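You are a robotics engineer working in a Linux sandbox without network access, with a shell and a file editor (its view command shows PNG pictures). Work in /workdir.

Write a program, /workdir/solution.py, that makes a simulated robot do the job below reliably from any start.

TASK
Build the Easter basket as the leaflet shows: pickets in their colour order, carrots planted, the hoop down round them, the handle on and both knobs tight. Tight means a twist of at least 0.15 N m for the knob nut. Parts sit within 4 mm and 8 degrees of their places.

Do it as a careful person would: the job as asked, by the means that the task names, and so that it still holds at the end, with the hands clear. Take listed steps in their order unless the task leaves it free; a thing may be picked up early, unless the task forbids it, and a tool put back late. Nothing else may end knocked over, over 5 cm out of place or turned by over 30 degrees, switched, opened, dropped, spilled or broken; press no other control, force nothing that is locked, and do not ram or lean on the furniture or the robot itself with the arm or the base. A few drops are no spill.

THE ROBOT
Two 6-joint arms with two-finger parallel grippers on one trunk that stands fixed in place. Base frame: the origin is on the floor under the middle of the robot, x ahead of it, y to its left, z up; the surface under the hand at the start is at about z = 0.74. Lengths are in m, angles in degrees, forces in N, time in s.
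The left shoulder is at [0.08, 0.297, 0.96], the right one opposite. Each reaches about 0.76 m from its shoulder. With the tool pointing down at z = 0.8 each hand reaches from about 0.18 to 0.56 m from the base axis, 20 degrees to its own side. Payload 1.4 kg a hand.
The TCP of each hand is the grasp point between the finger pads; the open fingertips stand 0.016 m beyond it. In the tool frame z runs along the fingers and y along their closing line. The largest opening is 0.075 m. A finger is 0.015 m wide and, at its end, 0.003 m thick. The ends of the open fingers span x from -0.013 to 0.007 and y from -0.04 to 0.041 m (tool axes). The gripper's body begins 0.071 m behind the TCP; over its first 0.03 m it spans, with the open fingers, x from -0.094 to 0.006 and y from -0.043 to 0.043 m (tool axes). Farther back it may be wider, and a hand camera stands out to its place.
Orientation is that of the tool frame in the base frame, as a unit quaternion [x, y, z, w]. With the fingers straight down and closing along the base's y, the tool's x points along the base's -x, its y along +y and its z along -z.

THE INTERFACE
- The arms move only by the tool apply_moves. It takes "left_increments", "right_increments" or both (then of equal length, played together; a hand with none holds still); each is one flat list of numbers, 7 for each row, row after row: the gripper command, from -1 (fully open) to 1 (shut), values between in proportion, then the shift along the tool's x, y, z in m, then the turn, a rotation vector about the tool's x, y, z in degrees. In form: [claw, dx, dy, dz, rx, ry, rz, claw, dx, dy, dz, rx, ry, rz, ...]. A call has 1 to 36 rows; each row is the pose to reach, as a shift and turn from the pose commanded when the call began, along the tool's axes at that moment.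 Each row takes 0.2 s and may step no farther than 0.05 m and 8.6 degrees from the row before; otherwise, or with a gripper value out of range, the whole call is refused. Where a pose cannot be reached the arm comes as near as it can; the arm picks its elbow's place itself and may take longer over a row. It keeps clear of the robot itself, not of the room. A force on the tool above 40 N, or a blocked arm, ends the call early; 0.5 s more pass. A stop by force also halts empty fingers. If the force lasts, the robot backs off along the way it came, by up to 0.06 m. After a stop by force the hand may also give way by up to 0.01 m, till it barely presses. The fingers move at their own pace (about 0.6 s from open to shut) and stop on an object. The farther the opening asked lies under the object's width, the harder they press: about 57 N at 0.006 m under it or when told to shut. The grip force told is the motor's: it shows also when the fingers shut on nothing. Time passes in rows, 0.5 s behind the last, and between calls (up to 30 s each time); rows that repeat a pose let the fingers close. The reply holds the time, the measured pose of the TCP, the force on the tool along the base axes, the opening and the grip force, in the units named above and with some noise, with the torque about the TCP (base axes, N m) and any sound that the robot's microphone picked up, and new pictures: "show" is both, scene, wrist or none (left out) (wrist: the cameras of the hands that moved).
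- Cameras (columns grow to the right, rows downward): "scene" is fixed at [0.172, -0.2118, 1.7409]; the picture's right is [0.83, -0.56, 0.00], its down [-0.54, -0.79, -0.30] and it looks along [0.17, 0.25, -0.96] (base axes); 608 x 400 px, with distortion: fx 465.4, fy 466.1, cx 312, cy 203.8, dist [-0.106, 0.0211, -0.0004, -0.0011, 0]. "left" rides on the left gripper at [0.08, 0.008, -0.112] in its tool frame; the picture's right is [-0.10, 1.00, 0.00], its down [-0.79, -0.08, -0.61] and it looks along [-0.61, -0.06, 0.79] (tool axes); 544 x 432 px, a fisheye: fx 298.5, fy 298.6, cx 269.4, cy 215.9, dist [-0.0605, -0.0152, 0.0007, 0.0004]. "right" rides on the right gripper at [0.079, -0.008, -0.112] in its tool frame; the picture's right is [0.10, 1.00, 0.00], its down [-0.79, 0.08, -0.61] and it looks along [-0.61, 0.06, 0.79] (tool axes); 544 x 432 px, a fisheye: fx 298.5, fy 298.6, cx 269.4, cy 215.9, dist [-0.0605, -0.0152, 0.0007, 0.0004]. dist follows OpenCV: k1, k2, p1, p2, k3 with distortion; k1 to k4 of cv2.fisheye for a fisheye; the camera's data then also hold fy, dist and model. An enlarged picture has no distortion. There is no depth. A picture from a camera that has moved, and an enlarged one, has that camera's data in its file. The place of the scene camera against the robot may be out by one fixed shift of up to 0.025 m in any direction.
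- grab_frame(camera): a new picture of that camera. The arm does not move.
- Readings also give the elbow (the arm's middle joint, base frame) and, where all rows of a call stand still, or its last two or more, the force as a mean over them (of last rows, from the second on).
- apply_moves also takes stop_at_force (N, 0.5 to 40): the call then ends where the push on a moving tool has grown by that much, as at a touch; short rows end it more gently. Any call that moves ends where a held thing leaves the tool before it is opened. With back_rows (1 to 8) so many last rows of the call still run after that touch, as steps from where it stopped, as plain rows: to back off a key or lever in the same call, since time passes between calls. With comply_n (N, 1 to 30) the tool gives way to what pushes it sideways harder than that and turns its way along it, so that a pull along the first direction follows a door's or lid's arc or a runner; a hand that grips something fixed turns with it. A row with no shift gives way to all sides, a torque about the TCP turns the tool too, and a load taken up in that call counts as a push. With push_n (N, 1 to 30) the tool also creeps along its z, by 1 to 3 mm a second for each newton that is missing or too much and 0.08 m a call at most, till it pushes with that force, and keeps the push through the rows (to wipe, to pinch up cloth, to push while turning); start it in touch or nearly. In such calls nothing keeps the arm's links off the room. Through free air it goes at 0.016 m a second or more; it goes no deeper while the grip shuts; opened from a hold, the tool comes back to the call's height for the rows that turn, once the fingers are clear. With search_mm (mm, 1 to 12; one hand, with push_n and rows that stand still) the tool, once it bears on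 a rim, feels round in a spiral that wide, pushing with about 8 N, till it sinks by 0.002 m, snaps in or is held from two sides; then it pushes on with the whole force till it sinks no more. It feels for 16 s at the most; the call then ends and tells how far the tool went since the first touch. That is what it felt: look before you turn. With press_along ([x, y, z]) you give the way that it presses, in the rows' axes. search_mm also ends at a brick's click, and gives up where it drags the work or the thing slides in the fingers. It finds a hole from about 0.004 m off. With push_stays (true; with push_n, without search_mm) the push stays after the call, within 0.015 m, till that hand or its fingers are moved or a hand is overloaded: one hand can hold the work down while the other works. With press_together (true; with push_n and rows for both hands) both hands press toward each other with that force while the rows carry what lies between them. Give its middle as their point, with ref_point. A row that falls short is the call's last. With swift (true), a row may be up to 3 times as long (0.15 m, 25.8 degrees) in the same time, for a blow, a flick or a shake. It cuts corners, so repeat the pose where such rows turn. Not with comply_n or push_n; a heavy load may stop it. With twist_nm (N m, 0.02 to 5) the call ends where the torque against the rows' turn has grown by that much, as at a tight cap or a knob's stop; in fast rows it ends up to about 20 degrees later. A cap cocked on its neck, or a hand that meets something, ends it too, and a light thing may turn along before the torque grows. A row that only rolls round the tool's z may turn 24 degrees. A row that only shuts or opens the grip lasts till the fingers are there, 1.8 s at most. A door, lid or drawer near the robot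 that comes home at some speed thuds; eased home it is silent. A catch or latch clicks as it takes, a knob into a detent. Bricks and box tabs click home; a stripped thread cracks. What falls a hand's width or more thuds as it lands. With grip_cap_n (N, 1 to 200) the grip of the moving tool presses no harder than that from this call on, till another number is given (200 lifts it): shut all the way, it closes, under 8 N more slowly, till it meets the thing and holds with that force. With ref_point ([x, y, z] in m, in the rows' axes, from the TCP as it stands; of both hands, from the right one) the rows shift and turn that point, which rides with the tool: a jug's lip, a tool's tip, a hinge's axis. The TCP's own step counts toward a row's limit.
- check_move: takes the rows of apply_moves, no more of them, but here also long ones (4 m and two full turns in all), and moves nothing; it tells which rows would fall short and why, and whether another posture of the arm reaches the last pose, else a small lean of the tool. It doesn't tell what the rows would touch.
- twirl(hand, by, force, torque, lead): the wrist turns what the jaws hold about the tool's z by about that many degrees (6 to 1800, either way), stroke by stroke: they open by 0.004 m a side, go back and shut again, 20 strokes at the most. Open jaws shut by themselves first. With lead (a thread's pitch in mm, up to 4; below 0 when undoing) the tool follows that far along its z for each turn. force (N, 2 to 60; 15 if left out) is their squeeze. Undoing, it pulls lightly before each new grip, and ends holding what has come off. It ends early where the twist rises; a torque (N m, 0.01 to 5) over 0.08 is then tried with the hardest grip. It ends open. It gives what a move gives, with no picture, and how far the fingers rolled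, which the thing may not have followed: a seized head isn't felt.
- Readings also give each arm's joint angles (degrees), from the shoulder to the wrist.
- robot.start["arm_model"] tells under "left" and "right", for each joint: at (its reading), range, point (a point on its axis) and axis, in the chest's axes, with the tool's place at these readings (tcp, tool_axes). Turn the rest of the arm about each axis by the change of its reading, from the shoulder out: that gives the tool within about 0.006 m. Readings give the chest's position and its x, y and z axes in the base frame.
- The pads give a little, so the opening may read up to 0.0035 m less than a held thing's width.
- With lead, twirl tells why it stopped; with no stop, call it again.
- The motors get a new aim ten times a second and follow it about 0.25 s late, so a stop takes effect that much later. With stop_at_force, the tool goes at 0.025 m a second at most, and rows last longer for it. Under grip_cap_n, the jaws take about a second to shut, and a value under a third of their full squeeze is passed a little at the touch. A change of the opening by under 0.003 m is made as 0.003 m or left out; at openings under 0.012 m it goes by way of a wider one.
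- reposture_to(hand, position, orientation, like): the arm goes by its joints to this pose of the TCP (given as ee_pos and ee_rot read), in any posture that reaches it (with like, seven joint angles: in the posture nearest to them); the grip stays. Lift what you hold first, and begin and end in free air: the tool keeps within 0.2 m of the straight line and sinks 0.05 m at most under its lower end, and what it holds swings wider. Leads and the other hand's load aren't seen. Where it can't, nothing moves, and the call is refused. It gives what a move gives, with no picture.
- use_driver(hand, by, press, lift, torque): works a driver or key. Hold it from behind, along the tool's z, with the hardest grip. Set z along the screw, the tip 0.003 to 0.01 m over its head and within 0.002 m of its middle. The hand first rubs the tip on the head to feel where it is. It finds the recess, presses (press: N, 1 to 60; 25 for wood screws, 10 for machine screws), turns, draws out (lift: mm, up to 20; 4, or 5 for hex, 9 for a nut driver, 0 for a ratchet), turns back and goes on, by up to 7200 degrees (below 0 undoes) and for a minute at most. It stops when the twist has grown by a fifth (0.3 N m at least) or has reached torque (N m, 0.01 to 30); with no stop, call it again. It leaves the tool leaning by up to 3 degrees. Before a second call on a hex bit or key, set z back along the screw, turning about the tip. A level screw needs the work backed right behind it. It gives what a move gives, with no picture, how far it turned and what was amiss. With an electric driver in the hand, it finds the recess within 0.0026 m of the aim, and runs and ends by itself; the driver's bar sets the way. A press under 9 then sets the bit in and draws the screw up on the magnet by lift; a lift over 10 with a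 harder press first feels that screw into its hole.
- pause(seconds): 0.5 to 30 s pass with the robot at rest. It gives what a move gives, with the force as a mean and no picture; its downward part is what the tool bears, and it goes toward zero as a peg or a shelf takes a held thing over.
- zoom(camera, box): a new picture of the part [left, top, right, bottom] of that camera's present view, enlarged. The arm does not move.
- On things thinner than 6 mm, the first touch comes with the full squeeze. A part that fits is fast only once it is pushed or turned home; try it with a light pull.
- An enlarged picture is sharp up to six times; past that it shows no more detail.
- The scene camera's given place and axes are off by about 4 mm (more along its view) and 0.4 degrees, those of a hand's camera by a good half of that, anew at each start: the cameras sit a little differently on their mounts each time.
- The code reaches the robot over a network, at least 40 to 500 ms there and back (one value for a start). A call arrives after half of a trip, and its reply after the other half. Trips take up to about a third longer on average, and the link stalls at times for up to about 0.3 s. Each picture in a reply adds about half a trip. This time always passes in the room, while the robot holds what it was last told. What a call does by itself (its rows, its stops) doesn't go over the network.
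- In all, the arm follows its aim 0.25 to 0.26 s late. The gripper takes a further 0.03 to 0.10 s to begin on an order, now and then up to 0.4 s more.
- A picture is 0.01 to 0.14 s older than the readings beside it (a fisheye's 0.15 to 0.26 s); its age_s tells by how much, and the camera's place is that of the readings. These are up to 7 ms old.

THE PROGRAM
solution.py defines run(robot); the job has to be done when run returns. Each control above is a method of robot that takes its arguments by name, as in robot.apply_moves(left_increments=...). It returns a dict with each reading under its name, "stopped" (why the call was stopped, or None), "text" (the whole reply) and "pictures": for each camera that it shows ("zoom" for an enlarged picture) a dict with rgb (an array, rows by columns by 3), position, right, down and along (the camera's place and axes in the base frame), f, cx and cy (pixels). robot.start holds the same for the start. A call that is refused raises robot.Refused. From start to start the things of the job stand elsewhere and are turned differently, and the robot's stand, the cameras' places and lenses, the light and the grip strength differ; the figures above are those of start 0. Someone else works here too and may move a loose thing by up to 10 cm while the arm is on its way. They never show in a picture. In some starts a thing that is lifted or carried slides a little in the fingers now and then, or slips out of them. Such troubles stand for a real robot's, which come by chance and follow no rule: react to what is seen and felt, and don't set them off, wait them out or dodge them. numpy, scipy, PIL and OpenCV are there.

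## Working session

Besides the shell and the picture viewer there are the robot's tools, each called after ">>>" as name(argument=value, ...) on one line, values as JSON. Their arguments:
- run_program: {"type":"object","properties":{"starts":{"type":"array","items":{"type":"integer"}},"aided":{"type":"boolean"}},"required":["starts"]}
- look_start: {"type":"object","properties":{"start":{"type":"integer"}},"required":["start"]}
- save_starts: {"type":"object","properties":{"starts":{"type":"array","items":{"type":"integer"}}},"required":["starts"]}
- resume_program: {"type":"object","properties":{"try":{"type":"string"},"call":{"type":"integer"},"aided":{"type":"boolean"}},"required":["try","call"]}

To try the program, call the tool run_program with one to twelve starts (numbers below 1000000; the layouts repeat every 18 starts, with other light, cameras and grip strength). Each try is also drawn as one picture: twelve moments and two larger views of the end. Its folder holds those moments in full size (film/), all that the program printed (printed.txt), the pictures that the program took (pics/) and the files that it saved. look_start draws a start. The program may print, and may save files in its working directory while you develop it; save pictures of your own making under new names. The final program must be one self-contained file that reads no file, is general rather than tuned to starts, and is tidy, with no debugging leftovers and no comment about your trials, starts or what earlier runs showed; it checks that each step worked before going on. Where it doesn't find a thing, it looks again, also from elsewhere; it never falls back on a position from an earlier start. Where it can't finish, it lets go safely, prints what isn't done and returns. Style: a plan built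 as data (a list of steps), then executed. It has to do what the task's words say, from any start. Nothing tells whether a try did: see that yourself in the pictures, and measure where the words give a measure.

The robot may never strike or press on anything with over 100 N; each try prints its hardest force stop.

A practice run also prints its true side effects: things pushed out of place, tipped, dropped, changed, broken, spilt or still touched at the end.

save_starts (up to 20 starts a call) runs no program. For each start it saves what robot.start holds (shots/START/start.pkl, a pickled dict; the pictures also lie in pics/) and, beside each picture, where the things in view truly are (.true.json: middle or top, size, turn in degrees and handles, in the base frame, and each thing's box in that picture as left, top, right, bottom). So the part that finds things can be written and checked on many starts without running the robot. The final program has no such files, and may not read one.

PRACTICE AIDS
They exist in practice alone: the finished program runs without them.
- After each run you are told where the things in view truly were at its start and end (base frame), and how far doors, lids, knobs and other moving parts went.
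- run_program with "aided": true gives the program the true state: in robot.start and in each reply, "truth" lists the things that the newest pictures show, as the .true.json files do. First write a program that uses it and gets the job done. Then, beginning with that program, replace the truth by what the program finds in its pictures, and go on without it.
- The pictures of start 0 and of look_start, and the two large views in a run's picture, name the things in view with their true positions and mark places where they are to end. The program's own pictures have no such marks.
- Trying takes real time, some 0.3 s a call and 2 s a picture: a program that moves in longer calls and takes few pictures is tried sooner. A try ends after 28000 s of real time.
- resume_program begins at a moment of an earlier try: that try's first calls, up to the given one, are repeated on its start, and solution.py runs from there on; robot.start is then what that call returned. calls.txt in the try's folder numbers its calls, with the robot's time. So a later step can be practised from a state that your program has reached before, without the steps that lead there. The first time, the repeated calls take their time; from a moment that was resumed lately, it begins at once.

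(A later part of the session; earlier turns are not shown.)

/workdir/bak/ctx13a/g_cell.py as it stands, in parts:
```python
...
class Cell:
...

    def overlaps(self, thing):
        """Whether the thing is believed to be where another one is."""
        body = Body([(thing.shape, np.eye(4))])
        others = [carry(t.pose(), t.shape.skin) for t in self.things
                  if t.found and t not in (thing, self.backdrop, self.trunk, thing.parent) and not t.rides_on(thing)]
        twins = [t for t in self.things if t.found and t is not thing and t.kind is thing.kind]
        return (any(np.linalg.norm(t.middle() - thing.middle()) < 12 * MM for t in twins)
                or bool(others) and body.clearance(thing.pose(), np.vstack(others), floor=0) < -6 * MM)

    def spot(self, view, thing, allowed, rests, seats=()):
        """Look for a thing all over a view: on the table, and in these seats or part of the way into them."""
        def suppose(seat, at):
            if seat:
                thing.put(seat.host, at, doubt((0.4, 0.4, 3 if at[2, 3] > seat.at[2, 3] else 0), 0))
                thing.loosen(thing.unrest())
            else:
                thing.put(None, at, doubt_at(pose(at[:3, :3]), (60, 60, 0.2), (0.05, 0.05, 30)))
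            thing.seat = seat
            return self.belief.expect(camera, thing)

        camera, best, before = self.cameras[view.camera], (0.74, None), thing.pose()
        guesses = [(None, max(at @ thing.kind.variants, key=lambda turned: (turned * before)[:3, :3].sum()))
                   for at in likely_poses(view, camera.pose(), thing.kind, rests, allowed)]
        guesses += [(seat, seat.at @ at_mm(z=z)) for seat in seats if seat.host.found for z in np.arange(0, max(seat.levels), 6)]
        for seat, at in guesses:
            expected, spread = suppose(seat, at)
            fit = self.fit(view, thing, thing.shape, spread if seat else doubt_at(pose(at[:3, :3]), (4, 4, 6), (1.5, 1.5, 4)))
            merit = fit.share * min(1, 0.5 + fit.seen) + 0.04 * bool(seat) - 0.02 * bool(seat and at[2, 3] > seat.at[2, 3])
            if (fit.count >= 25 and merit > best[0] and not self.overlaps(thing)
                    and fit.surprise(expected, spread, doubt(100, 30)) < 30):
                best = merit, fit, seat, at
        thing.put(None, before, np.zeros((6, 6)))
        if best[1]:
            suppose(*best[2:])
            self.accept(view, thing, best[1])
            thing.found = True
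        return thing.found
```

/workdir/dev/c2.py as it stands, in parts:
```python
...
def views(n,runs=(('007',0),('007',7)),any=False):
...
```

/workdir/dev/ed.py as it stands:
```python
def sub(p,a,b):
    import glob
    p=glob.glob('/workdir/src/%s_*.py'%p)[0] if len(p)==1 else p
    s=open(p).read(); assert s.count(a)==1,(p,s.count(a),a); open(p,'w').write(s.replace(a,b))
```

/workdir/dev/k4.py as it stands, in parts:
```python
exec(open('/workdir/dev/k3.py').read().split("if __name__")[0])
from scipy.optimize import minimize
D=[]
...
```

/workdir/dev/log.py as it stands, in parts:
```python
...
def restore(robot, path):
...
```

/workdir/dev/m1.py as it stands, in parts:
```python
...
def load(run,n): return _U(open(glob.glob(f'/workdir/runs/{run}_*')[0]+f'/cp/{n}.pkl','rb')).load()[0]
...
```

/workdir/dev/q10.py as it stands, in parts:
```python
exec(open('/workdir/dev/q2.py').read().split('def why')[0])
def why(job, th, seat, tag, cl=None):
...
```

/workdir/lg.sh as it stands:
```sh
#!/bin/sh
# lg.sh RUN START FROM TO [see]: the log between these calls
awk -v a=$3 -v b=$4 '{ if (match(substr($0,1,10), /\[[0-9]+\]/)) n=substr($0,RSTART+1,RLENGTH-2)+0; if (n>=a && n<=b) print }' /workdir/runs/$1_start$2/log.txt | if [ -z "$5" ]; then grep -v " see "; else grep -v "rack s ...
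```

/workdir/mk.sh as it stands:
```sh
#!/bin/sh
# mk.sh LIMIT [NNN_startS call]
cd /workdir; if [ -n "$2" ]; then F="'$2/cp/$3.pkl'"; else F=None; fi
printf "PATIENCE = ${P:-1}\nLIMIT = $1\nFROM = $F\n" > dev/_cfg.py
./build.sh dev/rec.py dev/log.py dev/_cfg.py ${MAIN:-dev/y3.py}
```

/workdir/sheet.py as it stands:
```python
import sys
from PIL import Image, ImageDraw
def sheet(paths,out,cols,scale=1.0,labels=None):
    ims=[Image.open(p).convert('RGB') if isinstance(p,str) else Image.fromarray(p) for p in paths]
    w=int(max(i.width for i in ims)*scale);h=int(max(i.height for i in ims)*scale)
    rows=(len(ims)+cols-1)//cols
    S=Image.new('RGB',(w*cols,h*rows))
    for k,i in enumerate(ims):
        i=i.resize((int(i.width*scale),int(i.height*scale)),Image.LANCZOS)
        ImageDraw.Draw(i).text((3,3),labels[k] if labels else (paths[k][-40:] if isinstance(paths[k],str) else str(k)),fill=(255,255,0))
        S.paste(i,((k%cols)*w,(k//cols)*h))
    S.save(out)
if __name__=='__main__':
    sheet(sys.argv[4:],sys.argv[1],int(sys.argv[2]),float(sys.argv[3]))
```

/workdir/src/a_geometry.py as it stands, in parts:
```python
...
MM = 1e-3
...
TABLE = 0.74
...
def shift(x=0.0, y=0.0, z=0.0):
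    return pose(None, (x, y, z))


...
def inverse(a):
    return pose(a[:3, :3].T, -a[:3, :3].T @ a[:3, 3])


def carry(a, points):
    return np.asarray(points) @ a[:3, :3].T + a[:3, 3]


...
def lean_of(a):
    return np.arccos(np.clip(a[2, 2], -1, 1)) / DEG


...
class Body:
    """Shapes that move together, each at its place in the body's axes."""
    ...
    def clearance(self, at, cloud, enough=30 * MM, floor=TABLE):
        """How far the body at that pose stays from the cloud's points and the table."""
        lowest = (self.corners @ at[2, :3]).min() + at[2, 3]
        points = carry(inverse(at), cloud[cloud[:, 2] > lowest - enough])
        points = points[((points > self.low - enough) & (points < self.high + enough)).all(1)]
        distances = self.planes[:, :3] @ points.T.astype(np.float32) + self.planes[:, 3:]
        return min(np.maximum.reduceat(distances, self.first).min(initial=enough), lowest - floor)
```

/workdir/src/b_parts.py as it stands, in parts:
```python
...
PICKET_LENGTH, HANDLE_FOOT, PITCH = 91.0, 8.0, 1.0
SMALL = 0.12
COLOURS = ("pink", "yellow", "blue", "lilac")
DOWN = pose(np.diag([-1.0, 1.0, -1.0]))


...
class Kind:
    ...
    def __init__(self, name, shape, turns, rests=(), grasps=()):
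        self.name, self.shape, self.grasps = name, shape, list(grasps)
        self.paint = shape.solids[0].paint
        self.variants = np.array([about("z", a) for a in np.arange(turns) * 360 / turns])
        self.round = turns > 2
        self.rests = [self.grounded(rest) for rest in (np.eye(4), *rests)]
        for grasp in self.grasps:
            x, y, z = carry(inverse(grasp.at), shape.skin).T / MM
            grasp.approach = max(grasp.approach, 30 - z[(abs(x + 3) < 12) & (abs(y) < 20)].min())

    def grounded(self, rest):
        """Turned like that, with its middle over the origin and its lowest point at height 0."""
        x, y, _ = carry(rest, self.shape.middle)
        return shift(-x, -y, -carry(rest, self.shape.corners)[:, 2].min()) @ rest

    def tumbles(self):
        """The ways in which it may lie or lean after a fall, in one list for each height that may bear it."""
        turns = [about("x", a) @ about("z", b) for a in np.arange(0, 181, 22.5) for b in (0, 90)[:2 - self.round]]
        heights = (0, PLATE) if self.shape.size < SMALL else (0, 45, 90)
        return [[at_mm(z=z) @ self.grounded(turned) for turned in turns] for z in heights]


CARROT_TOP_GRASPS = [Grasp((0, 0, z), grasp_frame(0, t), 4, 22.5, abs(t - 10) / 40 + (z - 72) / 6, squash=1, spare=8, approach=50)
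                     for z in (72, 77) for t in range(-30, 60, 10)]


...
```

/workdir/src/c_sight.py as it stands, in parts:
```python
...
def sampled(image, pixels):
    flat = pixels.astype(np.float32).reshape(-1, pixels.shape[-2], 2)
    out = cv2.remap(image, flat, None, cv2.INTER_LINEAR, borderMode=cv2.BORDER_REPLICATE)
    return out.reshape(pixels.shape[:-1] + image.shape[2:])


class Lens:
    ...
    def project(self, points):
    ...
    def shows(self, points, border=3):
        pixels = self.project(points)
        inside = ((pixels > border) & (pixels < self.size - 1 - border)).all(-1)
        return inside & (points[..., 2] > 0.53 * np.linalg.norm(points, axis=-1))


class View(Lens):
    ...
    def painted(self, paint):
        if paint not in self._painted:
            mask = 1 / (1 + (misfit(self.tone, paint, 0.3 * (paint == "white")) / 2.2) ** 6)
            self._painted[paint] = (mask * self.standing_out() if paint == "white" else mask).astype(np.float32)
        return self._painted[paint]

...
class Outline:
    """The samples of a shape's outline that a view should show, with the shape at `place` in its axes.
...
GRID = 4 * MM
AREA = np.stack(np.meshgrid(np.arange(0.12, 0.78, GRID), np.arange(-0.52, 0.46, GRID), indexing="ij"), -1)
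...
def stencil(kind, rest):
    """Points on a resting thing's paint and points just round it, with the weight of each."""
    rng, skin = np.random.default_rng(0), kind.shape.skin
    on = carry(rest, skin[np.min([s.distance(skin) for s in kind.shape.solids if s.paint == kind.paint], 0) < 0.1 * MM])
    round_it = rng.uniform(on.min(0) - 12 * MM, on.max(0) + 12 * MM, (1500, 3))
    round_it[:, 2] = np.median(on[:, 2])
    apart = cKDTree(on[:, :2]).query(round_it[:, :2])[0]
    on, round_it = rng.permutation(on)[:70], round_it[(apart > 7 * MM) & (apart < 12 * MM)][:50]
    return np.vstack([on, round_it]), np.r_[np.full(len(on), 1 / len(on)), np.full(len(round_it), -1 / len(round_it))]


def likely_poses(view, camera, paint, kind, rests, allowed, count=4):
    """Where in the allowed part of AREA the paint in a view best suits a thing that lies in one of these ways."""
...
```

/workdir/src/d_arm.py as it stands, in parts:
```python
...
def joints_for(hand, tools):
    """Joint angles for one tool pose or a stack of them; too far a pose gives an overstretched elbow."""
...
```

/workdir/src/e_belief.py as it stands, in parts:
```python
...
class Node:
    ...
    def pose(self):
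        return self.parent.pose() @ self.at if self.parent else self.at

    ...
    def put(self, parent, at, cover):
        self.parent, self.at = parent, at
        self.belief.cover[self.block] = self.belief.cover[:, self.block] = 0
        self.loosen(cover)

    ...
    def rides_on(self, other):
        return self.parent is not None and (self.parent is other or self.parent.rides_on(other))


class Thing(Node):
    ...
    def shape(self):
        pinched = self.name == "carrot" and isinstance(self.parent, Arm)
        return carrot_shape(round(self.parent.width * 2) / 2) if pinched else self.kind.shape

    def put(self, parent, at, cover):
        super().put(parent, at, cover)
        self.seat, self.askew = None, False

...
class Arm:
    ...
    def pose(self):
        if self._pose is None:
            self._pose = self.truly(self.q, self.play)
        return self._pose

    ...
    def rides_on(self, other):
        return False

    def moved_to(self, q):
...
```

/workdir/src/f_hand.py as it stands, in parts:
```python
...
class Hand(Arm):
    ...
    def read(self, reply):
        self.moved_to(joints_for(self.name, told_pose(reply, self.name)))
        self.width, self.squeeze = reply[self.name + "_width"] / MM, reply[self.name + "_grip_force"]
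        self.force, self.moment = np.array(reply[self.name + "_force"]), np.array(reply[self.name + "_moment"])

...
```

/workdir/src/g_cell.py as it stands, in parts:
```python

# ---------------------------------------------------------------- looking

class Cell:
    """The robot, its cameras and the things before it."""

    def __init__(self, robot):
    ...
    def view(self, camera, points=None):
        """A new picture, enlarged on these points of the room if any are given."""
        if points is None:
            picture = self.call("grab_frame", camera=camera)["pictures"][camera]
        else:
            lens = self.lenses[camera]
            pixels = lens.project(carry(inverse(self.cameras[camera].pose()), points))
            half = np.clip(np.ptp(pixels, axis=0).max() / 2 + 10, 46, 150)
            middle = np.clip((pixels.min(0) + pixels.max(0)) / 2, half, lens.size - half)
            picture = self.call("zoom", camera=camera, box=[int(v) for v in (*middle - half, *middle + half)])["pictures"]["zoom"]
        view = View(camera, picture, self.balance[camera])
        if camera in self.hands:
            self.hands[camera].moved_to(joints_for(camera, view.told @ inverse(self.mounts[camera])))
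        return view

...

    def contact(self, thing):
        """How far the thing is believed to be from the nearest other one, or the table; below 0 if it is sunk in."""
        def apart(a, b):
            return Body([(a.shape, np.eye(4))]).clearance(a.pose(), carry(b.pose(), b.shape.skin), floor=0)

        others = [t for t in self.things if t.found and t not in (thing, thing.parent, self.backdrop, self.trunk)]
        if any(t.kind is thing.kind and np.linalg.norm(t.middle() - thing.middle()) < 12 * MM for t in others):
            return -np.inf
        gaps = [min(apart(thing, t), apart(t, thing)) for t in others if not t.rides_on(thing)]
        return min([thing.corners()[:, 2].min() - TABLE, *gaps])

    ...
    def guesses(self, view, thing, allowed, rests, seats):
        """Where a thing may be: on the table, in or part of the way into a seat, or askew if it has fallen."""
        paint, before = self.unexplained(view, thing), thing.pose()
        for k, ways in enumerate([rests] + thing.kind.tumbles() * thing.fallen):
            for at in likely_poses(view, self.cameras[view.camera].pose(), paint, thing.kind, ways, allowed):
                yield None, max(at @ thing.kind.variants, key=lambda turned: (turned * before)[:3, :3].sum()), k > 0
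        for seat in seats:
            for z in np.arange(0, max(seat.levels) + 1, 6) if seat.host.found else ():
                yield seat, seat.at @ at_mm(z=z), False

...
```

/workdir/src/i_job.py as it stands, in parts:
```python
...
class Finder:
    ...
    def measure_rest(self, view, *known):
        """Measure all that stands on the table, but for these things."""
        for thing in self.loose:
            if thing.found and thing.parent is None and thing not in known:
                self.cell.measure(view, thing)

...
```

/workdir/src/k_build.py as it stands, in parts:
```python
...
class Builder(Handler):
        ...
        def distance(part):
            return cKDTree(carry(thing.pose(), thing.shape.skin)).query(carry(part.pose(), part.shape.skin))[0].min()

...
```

```bash
cd /workdir && cat > tl.sh <<'EOF'
#!/bin/sh
# tl.sh RUN START : the events around drops
grep -E "^== (DROP|LOCATE|DIG|TAKE|LOWER)|found at|^Trying|^CHECKPOINT" runs/$1_start$2/log.txt | awk '/^CHECKPOINT/{c=$2; next} {print c, $0}' | sed 's/  */ /g; s/\[ /[/g; s/ \]/]/g' | awk -v a=$3 -v b=$4 '$1>=a && $1<=b' | cut -c1-110
EOF
chmod +x tl.sh; ./tl.sh 064 1026 40 90; ./lg.sh 064 1026 67 87 see | grep -E "lilac picket share (0.[6-9]|1)|found|TAKE|glide|grip"; ls runs/064_start1026/ov | tail -9; python3 sheet.py v/a.png 3 0.7 $(ls runs/064_start1026/ov/*.jpg | tail -6)
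```

```text
58 == TAKE left lilac picket tilt 15 [0.471 0.249 0.746]
58 == LOWER left lilac picket base [0.416 0.042 0.746]
58 == DROP lilac picket [0.468 0.251 0.831]
58 Trying again: injected drop.
58 == LOCATE lilac picket [0.47 0.25 0.848]
58 found at [0.495 0.249 0.794] lean 71 askew low 33.1
77 == DIG lilac picket
77 == TAKE left lilac picket tilt 55 rough [0.529 0.275 0.779]
77 Trying again: the lilac picket is not where it was.
77 == LOCATE lilac picket [0.495 0.249 0.794]
77 found at [0.504 0.265 0.765] lean 104 askew low 6.3
87 == DIG lilac picket
87 Trying again: no room for the pink picket.
87 == DIG lilac picket
87 Trying again: no room for the pink picket.
87 == DIG lilac picket
87 Trying again: no room for the pink picket.
 [67] see l lilac picket share 1.00/1.00 n 61 moved [1. 0.2 0.3 0.1 -0.4 -0.1]
[71] t122 l grip 19 F [-1.4 0.8 -0.2] w 19.0 0.1
[72] t124 l glide z181.3 err [-1.9 1.3 -1.5 -0.3 -0.1 0.1] F [0. 0. -1.2] w 19.0 0.0
[73] t125 l glide z198.4 err [-1.3 -0. -0.2 -0.1 -0.1 0.1] F [-1.4 0.8 -2.2] w 19.0 0.1
[74] t126 l glide z216.8 err [-1.3 0.2 -0.9 -0.2 -0. 0.] F [-2.9 0.1 -2.2] w 19.0 0.1
 [75] see l lilac picket share 0.70/0.97 n 82 moved [15.5 11.1 -18. 13.9 -11.7 -15.]
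 [75] see l lilac picket share 0.65/0.78 n 88 moved [-4.8 -23.4 -9. -23.9 5.7 -1.3]
 [75] see l lilac picket share 0.83/0.92 n 98 moved [-4.5 -10.8 31.2 -16.1 11.4 14.8]
 [75] see l lilac picket share 0.93/0.93 n 90 moved [-31.3 29.4 24.9 30.6 27.6 16.5]
 [75] see l lilac picket share 0.83/0.89 n 115 moved [-5.2 -21.2 7.8 -21.5 9.4 21.1]
 [75] see l lilac picket share 0.90/0.90 n 75 moved [34.1 -28.6 35.6 -16.2 -30.8 -10.5]
 [75] see l lilac picket share 0.82/0.89 n 116 moved [-4.2 -6.7 20.7 -20.7 15.3 16.6]
 [77] see s lilac picket share 0.83/0.90 n 103 moved [4.6 7.8 -9.2 -1.5 3.6 -5.6]
 [77] see s lilac picket share 0.84/0.88 n 124 moved [-0.4 4.2 0.1 -3.9 7.4 -9.6]
 found at [0.495 0.249 0.794] lean 71 askew low 33.1
== TAKE left lilac picket tilt 55 rough [0.529 0.275 0.779]
[81] t140 l grip 33 F [0.3 0. 0.2] w 33.0 0.1
[82] t142 l glide z143.5 err [0.6 -0.4 -0.4 0.1 -0.1 0.1] F [0.5 -1.4 -2.5] w 33.0 0.0
[83] t144 l glide z182.7 err [-2.9 1.2 -2.9 -0.1 -0.2 -0.2] F [0.4 -0.2 -1.6] w 33.0 0.1
[84] t145 l glide z219.5 err [-1.2 -0.5 -2.5 0. 0. 0.1] F [-0.2 0.4 -2.5] w 33.0 0.1
 [85] see l lilac picket share 0.82/1.00 n 58 moved [-0.6 7.5 0.3 10.8 -2.7 20.8]
 [85] see l lilac picket share 0.73/0.86 n 149 moved [-16.9 40.6 0.5 31.7 0.6 39.5]
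 [85] see l lilac picket share 0.95/0.95 n 15 moved [-1.5 -0.1 -1.7 -0.1 -1.8 7.8]
 [85] see l lilac picket share 0.60/0.92 n 110 moved [-3.3 -18.2 11.3 -18.8 12.1 19.5]
 [85] see l lilac picket share 1.00/1.00 n 56 moved [-4.1 8.8 -3.7 5.5 5.3 12.]
 [85] see l lilac picket share 0.83/0.89 n 151 moved [-16.5 33.9 1.7 34.6 18.4 -7.]
 [85] see l lilac picket share 1.00/1.00 n 39 moved [0. -14.5 -15.6 -18.7 -3.4 7.6]
 [85] see l lilac picket share 0.71/0.98 n 73 moved [1. -0.4 0.8 19.5 -2.9 0.1]
 [85] see l lilac picket share 0.79/0.98 n 96 moved [-0.1 -0.4 3.4 15. -4.6 1.4]
 [85] see l lilac picket share 0.79/0.99 n 92 moved [-0.4 0.4 -1.1 14.3 -4.8 0.8]
 [87] see s lilac picket share 0.97/0.97 n 105 moved [7.4 6.3 13. -10.4 -23.4 36.1]
 found at [0.504 0.265 0.765] lean 104 askew low 6.3
060.jpg
062.jpg
064.jpg
067.jpg
075.jpg
077.jpg
079.jpg
085.jpg
087.jpg
```

View /workdir/v/a.png

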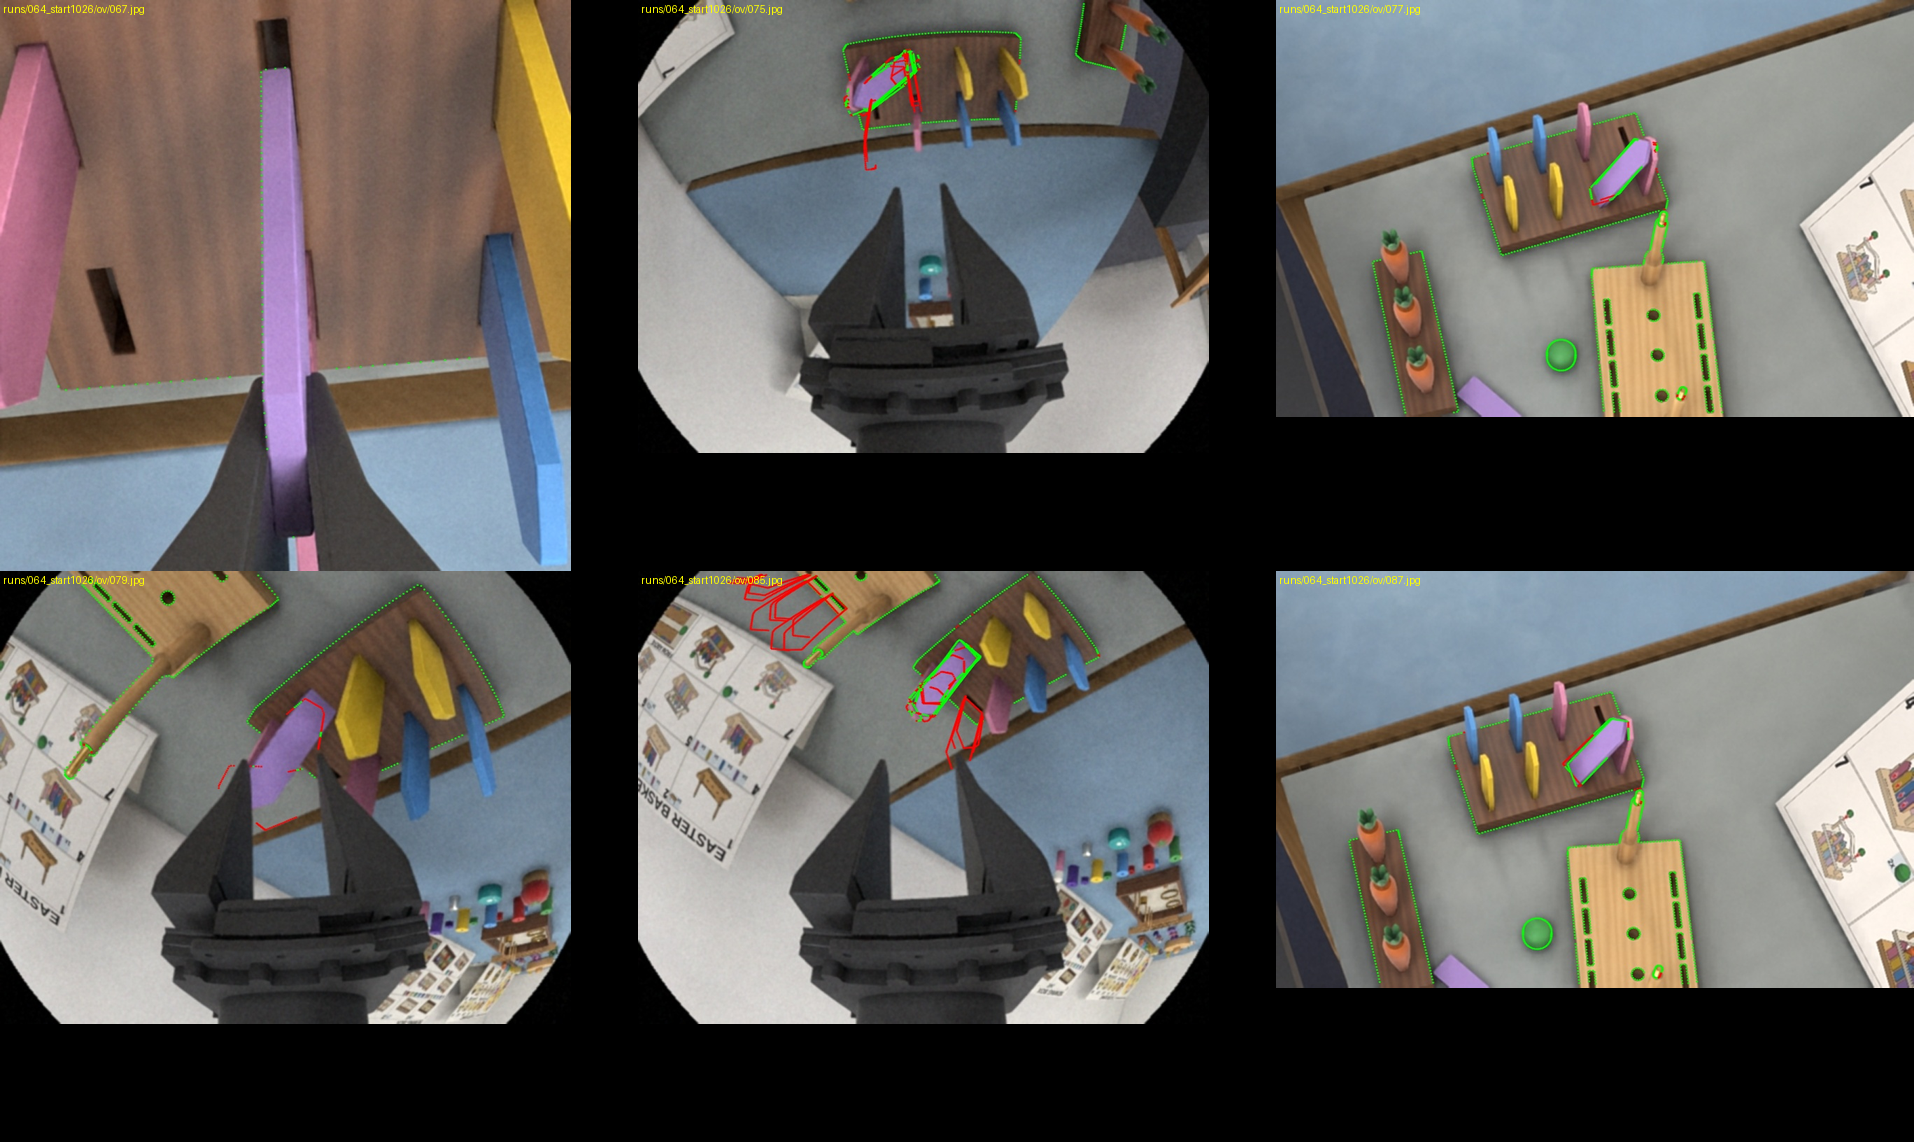

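```bash
cd /workdir && ./tl.sh 064 1033 120 165 | head -12; ./tl.sh 064 1037 470 660| head -16; ./tl.sh 064 1040 160 340 | grep -v LOWER; ls runs/064_start1033/ov | awk '$1>"140" && $1<"160"' | tr '\n' ' '; ls runs/064_start1037/ov | awk '$1>"490" && $1<"512"' | tr '\n' ' '; ls runs/064_start1040/ov | awk '$1>"256"' | tr '\n' ' '
```

```text
130 == TAKE left carrot tilt 10 [0.298 0.147 0.746]
130 == LOWER left carrot base [0.411 -0.008 0.747]
130 == DROP carrot [0.413 -0.005 0.85]
130 Trying again: injected drop.
130 Trying again: the left arm stopped: stopped in row 1 (left hand): the held thing left the tool; the comman
130 == LOCATE carrot [0.412 -0.006 0.833]
130 found at [0.495 0.143 0.791] lean 114 askew low 20.4
158 == DIG carrot
158 == TAKE left pink picket tilt 10 [0.53 0.19 0.746]
158 == LOWER left pink picket picket rack [0.527 0.24 0.746]
166 == TAKE left carrot tilt 10 [0.266 0.168 0.746]
166 == DROP carrot [0.269 0.168 0.852]
166 Trying again: injected drop.
166 == LOCATE carrot [0.269 0.167 0.878]
166 found at [0.267 0.167 0.798] lean 1 low 6.3
187 == TAKE left carrot tilt 10 [0.266 0.168 0.746]
218 == TAKE left carrot tilt 20 [0.281 0.221 0.746]
246 == TAKE left pink picket tilt 25 [0.487 0.15 0.746]
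246 == DROP pink picket [0.462 -0.04 0.877]
246 Trying again: injected drop.
246 == LOCATE pink picket [0.464 -0.05 0.883]
246 found at [0.442 -0.037 0.797] lean 18 askew low 12.1
270 == DIG pink picket
270 == TAKE right carrot tilt 40 [0.415 -0.056 0.747]
270 == DROP carrot [0.363 -0.043 0.941]
270 Trying again: injected drop.
270 == LOCATE carrot [0.355 -0.018 0.938]
270 found at [0.381 -0.022 0.81] lean 35 askew low 24.6
296 == DIG pink picket
296 == TAKE left pink picket tilt 20 rough [0.454 -0.041 0.754]
296 Trying again: the pink picket is not where it was.
296 == LOCATE pink picket [0.441 -0.036 0.797]
296 found at [0.415 -0.041 0.763] lean 90 askew low 18.7
317 == DIG pink picket
317 == TAKE left pink picket tilt 90 rough [0.46 -0.036 0.763]
317 Trying again: out of reach.
320 == DIG pink picket
320 == TAKE right pink picket tilt 90 rough [0.46 -0.036 0.763]
320 Trying again: no way to bring the pink picket.
320 Trying again: no room for the pink picket.
140.jpg 146.jpg 148.jpg 150.jpg 153.jpg 156.jpg 158.jpg 490.jpg 493.jpg 499.jpg 501.jpg 503.jpg 506.jpg 509.jpg 511.jpg 257.jpg 263.jpg 265.jpg 267.jpg 270.jpg 273.jpg 275.jpg 277.jpg 279.jpg 282.jpg 289.jpg 291.jpg 293.jpg 296.jpg 299.jpg 303.jpg 304.jpg 310.jpg 312.jpg 314.jpg 317.jpg 320.jpg 324.jpg 326.jpg 328.jpg 330.jpg 334.jpg 
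```

```bash
cd /workdir && python3 sheet.py v/a.png 4 0.55 runs/064_start1033/ov/{146,148,156,158}.jpg runs/064_start1037/ov/{499,501,503,506}.jpg runs/064_start1040/ov/{263,267,291,334}.jpg
```

```text
(no output)
```

View /workdir/v/a.png

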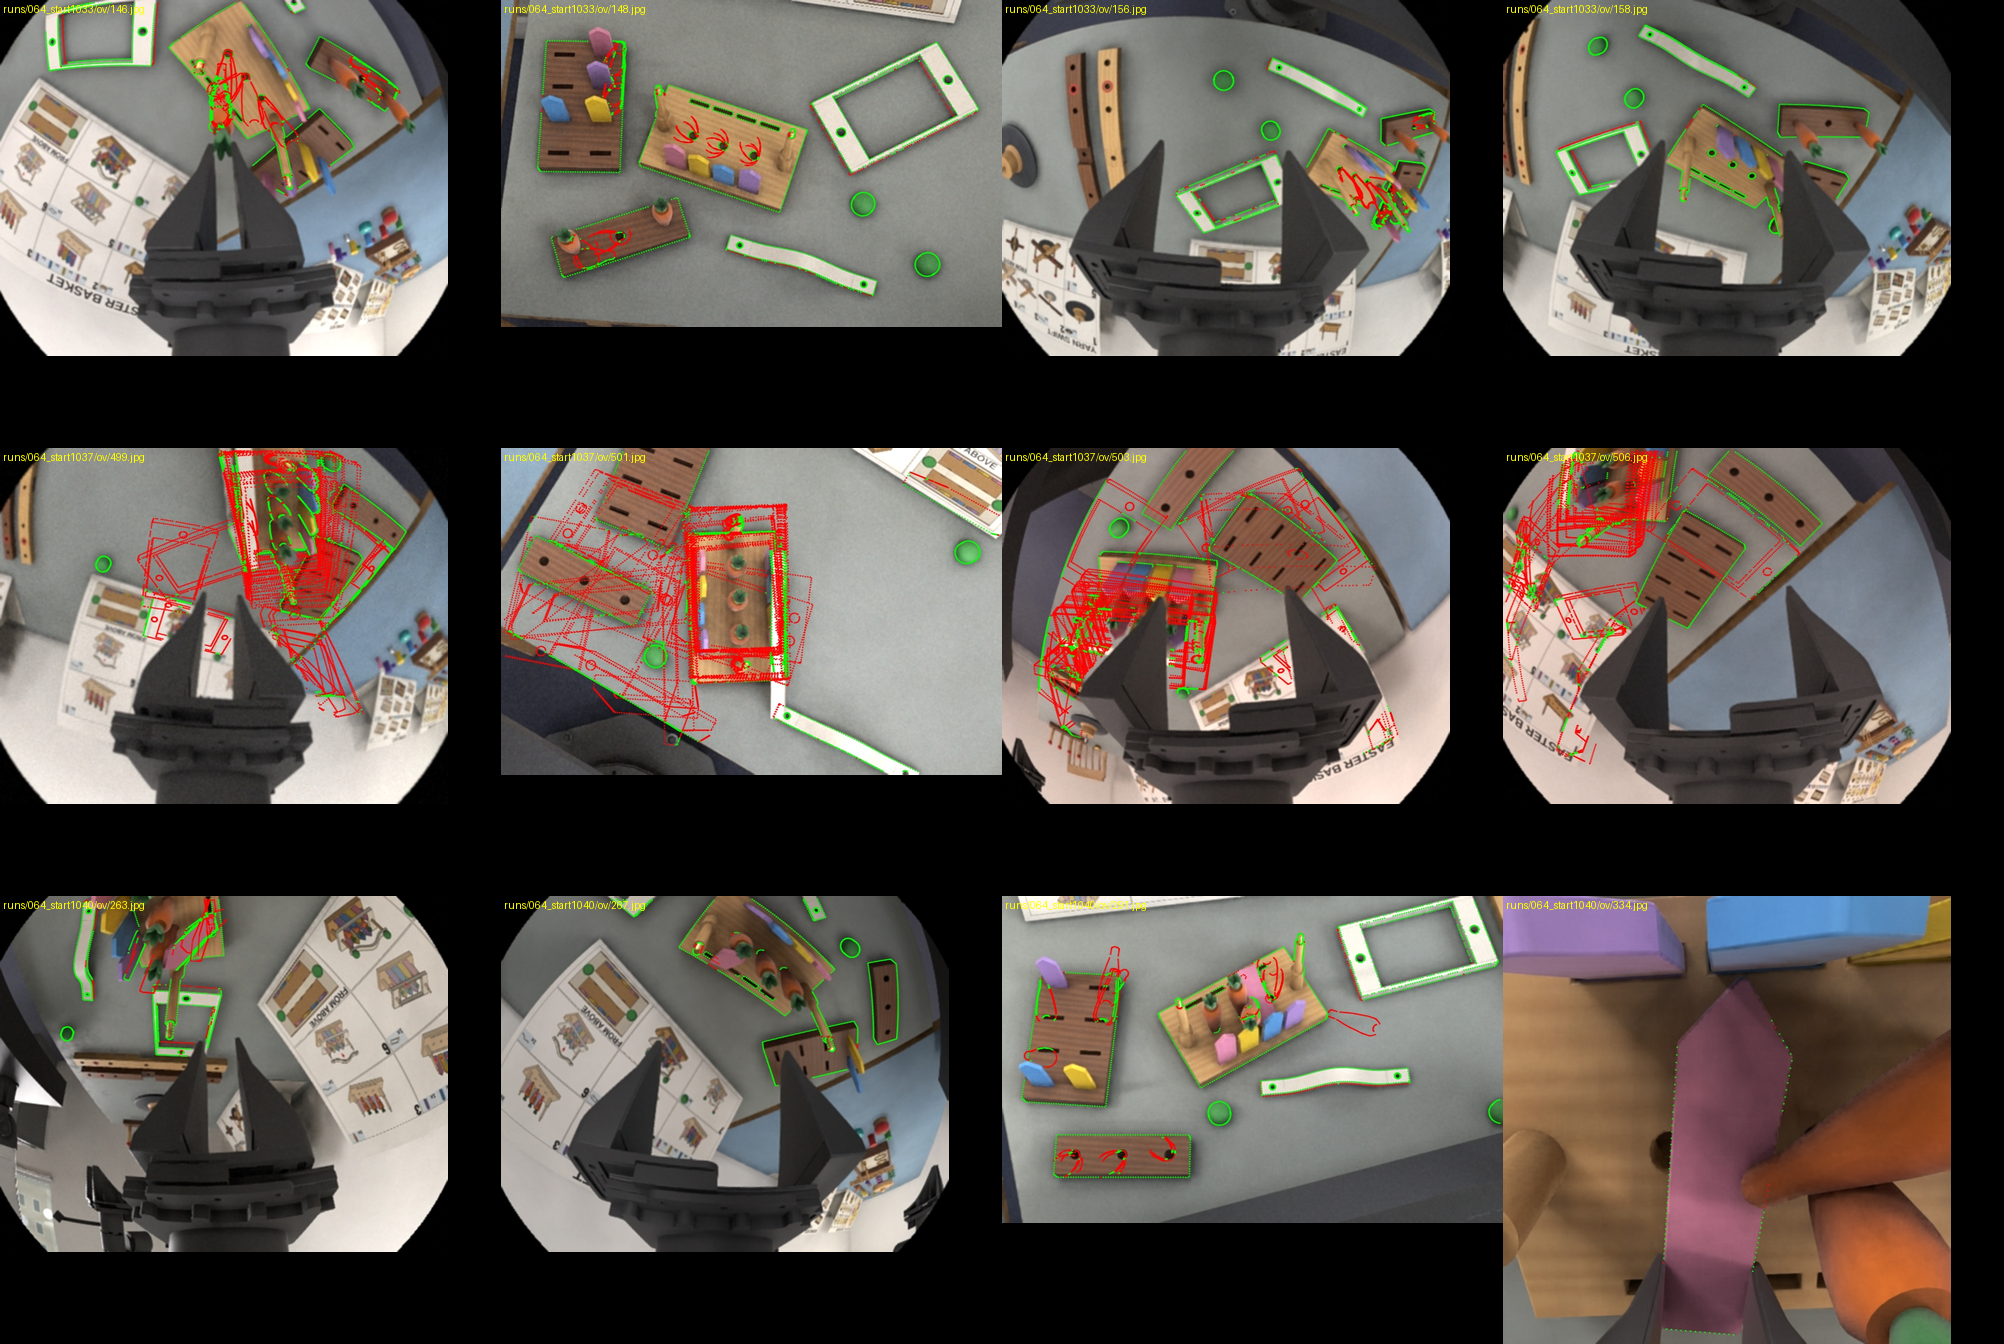

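```bash
cd /workdir && cp bak/ctx13a/{c_sight,g_cell}.py /tmp/ && cat > /tmp/e4.py <<'EOF'
import sys; sys.path.insert(0,'dev')
from ed import sub
s=open('src/b_parts.py').read()
a=s.index('\n    def tumbles(self)'); b=s.index('\n\nCARROT_TOP_GRASPS')
open('src/b_parts.py','w').write(s[:a]+s[b:])
sub('b','''SMALL = 0.12
COLOURS = (''','COLOURS = (')
sub('b','''        self.paint = shape.solids[0].paint
''','''        self.paint = shape.solids[0].paint
''')
sub('b','''    def grounded(self, rest):''','''    def painted_skin(self):
        skin = self.shape.skin
        return skin[np.min([s.distance(skin) for s in self.shape.solids if s.paint == self.paint], 0) < 0.1 * MM]

    def grounded(self, rest):''')
sub('c','''    rng, skin = np.random.default_rng(0), kind.shape.skin
    on = carry(rest, skin[np.min([s.distance(skin) for s in kind.shape.solids if s.paint == kind.paint], 0) < 0.1 * MM])
''','''    rng, on = np.random.default_rng(0), carry(rest, kind.painted_skin())
''')
sub('a','from scipy.optimize','from scipy.ndimage import gaussian_filter, map_coordinates\nfrom scipy.optimize')
open('src/c_sight.py','a').write('''

def best_pose(kind, votes):
    """The pose, however tilted, at which a thing gathers the most of the votes on the cells above AREA."""
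    rng, middle = np.random.default_rng(0), kind.shape.middle
    points = rng.permutation(kind.painted_skin())[:90] - middle
    cells = np.column_stack(np.unravel_index(np.argsort(-votes, None)[:len(kind.shape.skin) // 2], votes.shape))
    turns = Rotation.random(30000, random_state=0)
    places = rng.choice(cells, len(turns)) * GRID - turns.apply(rng.choice(points, len(turns)))

    def gathered(field, turns, places):
        at = (turns.as_matrix() @ points.T + places[..., None]) / GRID
        return map_coordinates(field, at.transpose(1, 0, 2), order=1, mode="grid-constant", cval=field.min()).mean(1)

    for blur, count, stride in ((2.5, 200, 8 * MM), (1.2, 80, 4 * MM), (0, 30, 2 * MM), (0, 8, 0.7 * MM)):
        field = gaussian_filter(np.maximum(votes, 0) ** 2, blur) if blur else votes
        scores = gathered(field, turns, places)
        kept = np.argsort(-scores)[:count]
        turns, places, scores = turns[kept], places[kept], scores[kept]
        for _ in range(120):
            steps = rng.normal(size=(2, count, 3)) * stride * rng.uniform(0, 1, (2, count, 1))
            steps[1, :count // 2] *= (1, 1, 4)
            tried = turns * Rotation.from_rotvec(steps[1] * 3 / kind.shape.size), places + steps[0]
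            better = gathered(field, *tried) > scores
            turns = Rotation.from_quat(np.where(better[:, None], tried[0].as_quat(), turns.as_quat()))
            places = np.where(better[:, None], tried[1], places)
            scores = gathered(field, turns, places)
    best = scores.argmax()
    return pose(turns[int(best)].as_matrix(), places[best] + (*AREA[0, 0], TABLE)) @ shift(*-middle), scores[best]
''')
s=open('src/g_cell.py').read()
s=s.replace('''# ---------------------------------------------------------------- looking

''','''# ---------------------------------------------------------------- looking

SMALL = 0.12

''',1).replace('SMALL = 0.12\n\nclass','SMALL = 0.12\n\n\nclass')
s=s[:s.index('    def contact(')]+'''    def overlaps(self, thing):
        """Whether the thing is believed to be where another one is."""
        def apart(a, b):
            return Body([(a.shape, np.eye(4))]).clearance(a.pose(), carry(b.pose(), b.shape.skin), floor=0)

        return any(min(apart(thing, t), apart(t, thing)) < -4.5 * MM
                   or t.kind is thing.kind and np.linalg.norm(t.middle() - thing.middle()) < 12 * MM for t in self.things
                   if t.found and t not in (thing, thing.parent, self.backdrop, self.trunk) and not t.rides_on(thing))

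    def covered(self, view, thing, counts):
        """The pixels of a view that show such solids of other things as count."""
        mask, back = np.zeros(view.size[::-1], np.uint8), inverse(self.cameras[view.camera].pose())
        for other in self.things:
            for solid in other.shape.solids if other.found and other not in (thing, self.backdrop, self.trunk) else ():
                corners = carry(other.pose(), solid.corners)
                if counts(solid.paint, corners) and view.shows(carry(back, corners)).any():
                    cv2.fillConvexPoly(mask, cv2.convexHull(np.rint(view.project(carry(back, corners))).astype(np.int32)), 1)
        return mask

    def unexplained(self, view, thing):
        """How much of the thing's paint each pixel shows, but for that of other things."""
        return view.painted(thing.kind.paint) * (1 - self.covered(view, thing, lambda paint, _: paint == thing.kind.paint))

    def votes(self, view, thing):
        """For each cell above AREA: 1 if a view shows the thing's paint there, below 0 if it shows the cell empty."""
        hidden = np.maximum(self.covered(view, thing, lambda _, corners: corners[:, 2].max() > TABLE + 25 * MM), view.painted("finger"))
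        paint, back = self.unexplained(view, thing), inverse(self.cameras[view.camera].pose())
        image = cv2.GaussianBlur(paint - 0.6 * (1 - paint) * (1 - hidden), (0, 0), 1.0)
        layers = (carry(back, np.dstack([AREA, np.full(AREA.shape[:2], TABLE + z)])) for z in np.arange(0, 0.22, GRID))
        return np.dstack([sampled(image, view.project(points)) * view.shows(points) for points in layers])

'''+open('/tmp/g_cell.py').read().split('    def overlaps(')[1].split('\n\n',1)[1].replace('likely_poses(view, camera.pose(), thing.kind,','likely_poses(view, camera.pose(), self.unexplained(view, thing), thing.kind,').replace('np.arange(0, max(seat.levels), 6)','np.arange(0, max(seat.levels) + 1, 6)')
open('src/g_cell.py','w').write(s)
EOF
python3 /tmp/e4.py; tail -32 src/g_cell.py | head -8; sed -n 74,92p src/c_sight.py
cat > dev/q11.py <<'EOF'
exec(open('/workdir/dev/q2.py').read().split('def why')[0])
def case(run, cp, name, a, b, out):
    job = restore(R, '/workdir/runs/%s/cp/%d.pkl' % (run, cp)); cell = job.cell
    th = [t for t in cell.things if name in t.name and not t.parent and (t.askew or t.fallen or 'picket' in name)]
    th = max(th, key=lambda t: t.askew); th.found = False
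    f = open('/workdir/runs/%s/rec.pkl' % run, 'rb'); n = -1; votes = []; views = []
    while n < b:
        try: m, kw, r = pickle.load(f)
        except EOFError: break
        n += 1
        if n < a - 3: continue
        for hn, h in cell.hands.items():
            if hn + '_force' in r: h.read(r)
        if m in ('zoom', 'grab_frame') and n >= a:
            cam = kw['camera']; v = View(cam, r['pictures']['zoom' if m == 'zoom' else cam], cell.balance[cam])
            if cam in cell.hands: cell.hands[cam].moved_to(joints_for(cam, v.told @ inverse(cell.mounts[cam])))
            job.measure_rest(v, th); t = time.time()
            votes.append(cell.votes(v, th)); views.append((v, cell.cameras[cam].pose()))
            if len(votes) > 1:
                at, sc = best_pose(th.kind, np.mean(votes, 0)); th.put(None, at, np.zeros((6, 6)))
                P(run, n, cam, 'score %.2f' % sc, th.middle(), 'lean %.0f low %.1f' % (lean_of(at), th.corners()[:, 2].min() / MM - 740), '%.1fs' % (time.time() - t))
    for v, cam in views[:4]:
        im = np.clip(v.rgb * 1.25, 0, 255).astype(np.uint8); o = Outline(v, th.shape, inverse(cam) @ at, [], 400)
        if not o.count: continue
        c = o.pixel.mean(0); r = max(np.ptp(o.pixel, axis=0).max() * .75, 40); k = 150 / r
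        im = cv2.warpAffine(im, np.array([[k, 0, 150 - k * c[0]], [0, k, 150 - k * c[1]]]), (300, 300), flags=cv2.INTER_CUBIC)
        for p in (o.pixel - c) * k + 150: cv2.circle(im, tuple(p.round().astype(int).tolist()), 1, (0, 255, 0), -1)
        out.append(im)
out = []
for c in [('064_start1026', 87, 'lilac', 75, 85), ('064_start1037', 659, 'hoop', 499, 506), ('064_start1040', 270, 'pink', 263, 270), ('064_start1040', 296, 'carrot', 289, 296), ('060_start1036', 81, 'blue', 79, 86)]:
    if c[1] == 659: c = (c[0], min(int(os.path.basename(p)[:-4]) for p in glob.glob('/workdir/runs/%s/cp/*.pkl' % c[0]) if int(os.path.basename(p)[:-4]) > 640), *c[2:])
    case(*c, out)
out += [np.zeros_like(out[0])] * (-len(out) % 6)
cv2.imwrite('/workdir/v/a.png', np.vstack([np.hstack(out[i:i + 6]) for i in range(0, len(out), 6)])[..., ::-1])
EOF
./mk.sh 99; python3 dev/q11.py
```

```text
        image = cv2.GaussianBlur(paint - 0.6 * (1 - paint) * (1 - hidden), (0, 0), 1.0)
        layers = (carry(back, np.dstack([AREA, np.full(AREA.shape[:2], TABLE + z)])) for z in np.arange(0, 0.22, GRID))
        return np.dstack([sampled(image, view.project(points)) * view.shows(points) for points in layers])

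    def spot(self, view, thing, allowed, rests, seats=()):
        """Look for a thing all over a view: on the table, and in these seats or part of the way into them."""
        def suppose(seat, at):
            if seat:
class View(Lens):
    def __init__(self, camera, picture, balance):
        super().__init__(picture)
        self.camera, self.balance = camera, balance
        self.rgb = cv2.GaussianBlur(picture["rgb"].astype(np.float32), (0, 0), 0.7)
        self.tone = (tones(self.rgb) - balance).astype(np.float32)
        self._painted, self._borders = {}, {}

    def painted(self, paint):
        if paint not in self._painted:
            mask = 1 / (1 + (misfit(self.tone, paint, 0.3 * (paint == "white")) / 2.2) ** 6)
            self._painted[paint] = (mask * self.standing_out() if paint == "white" else mask).astype(np.float32)
        return self._painted[paint]

    def standing_out(self):
        """Where the view is brighter than the lit table, or than the grey close by."""
        def level(image, angle):
            return cv2.morphologyEx(image, cv2.MORPH_OPEN, np.ones((int(self.focal[0] * angle),) * 2, np.uint8))

064_start1026 77 scene score 1.00 [0.498 0.254 0.782] lean 155 low 0.1 1.5s
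064_start1026 79 left score 1.00 [0.501 0.253 0.783] lean 155 low 1.1 1.5s
064_start1026 85 left score 1.00 [0.496 0.25  0.785] lean 13 low -0.2 1.5s
064_start1037 501 scene score 0.76 [ 0.656 -0.157  0.797] lean 68 low -6.7 1.7s
064_start1037 503 left score 0.75 [ 0.658 -0.137  0.79 ] lean 68 low -0.6 1.7s
064_start1037 506 left score 0.69 [ 0.712 -0.04   0.785] lean 29 low -8.9 1.6s
064_start1040 265 scene score 0.96 [ 0.44  -0.047  0.791] lean 156 low 8.4 1.6s
064_start1040 267 right score 0.85 [ 0.437 -0.048  0.796] lean 25 low 13.4 1.6s
064_start1040 270 right score 0.88 [ 0.436 -0.047  0.8  ] lean 24 low 16.3 1.5s
064_start1040 291 scene score 0.51 [0.438 0.192 0.768] lean 66 low 2.9 1.5s
064_start1040 293 right score 0.43 [ 0.382 -0.022  0.8  ] lean 160 low 8.4 1.6s
064_start1040 296 right score 0.47 [ 0.382 -0.021  0.797] lean 165 low 4.9 1.2sTraceback (most recent call last):
  File "/workdir/dev/q11.py", line 32, in <module>
    case(*c, out)
    ~~~~^^^^^^^^^
  File "/workdir/dev/q11.py", line 5, in case
    th = max(th, key=lambda t: t.askew); th.found = False
ValueError: max() iterable argument is empty
```

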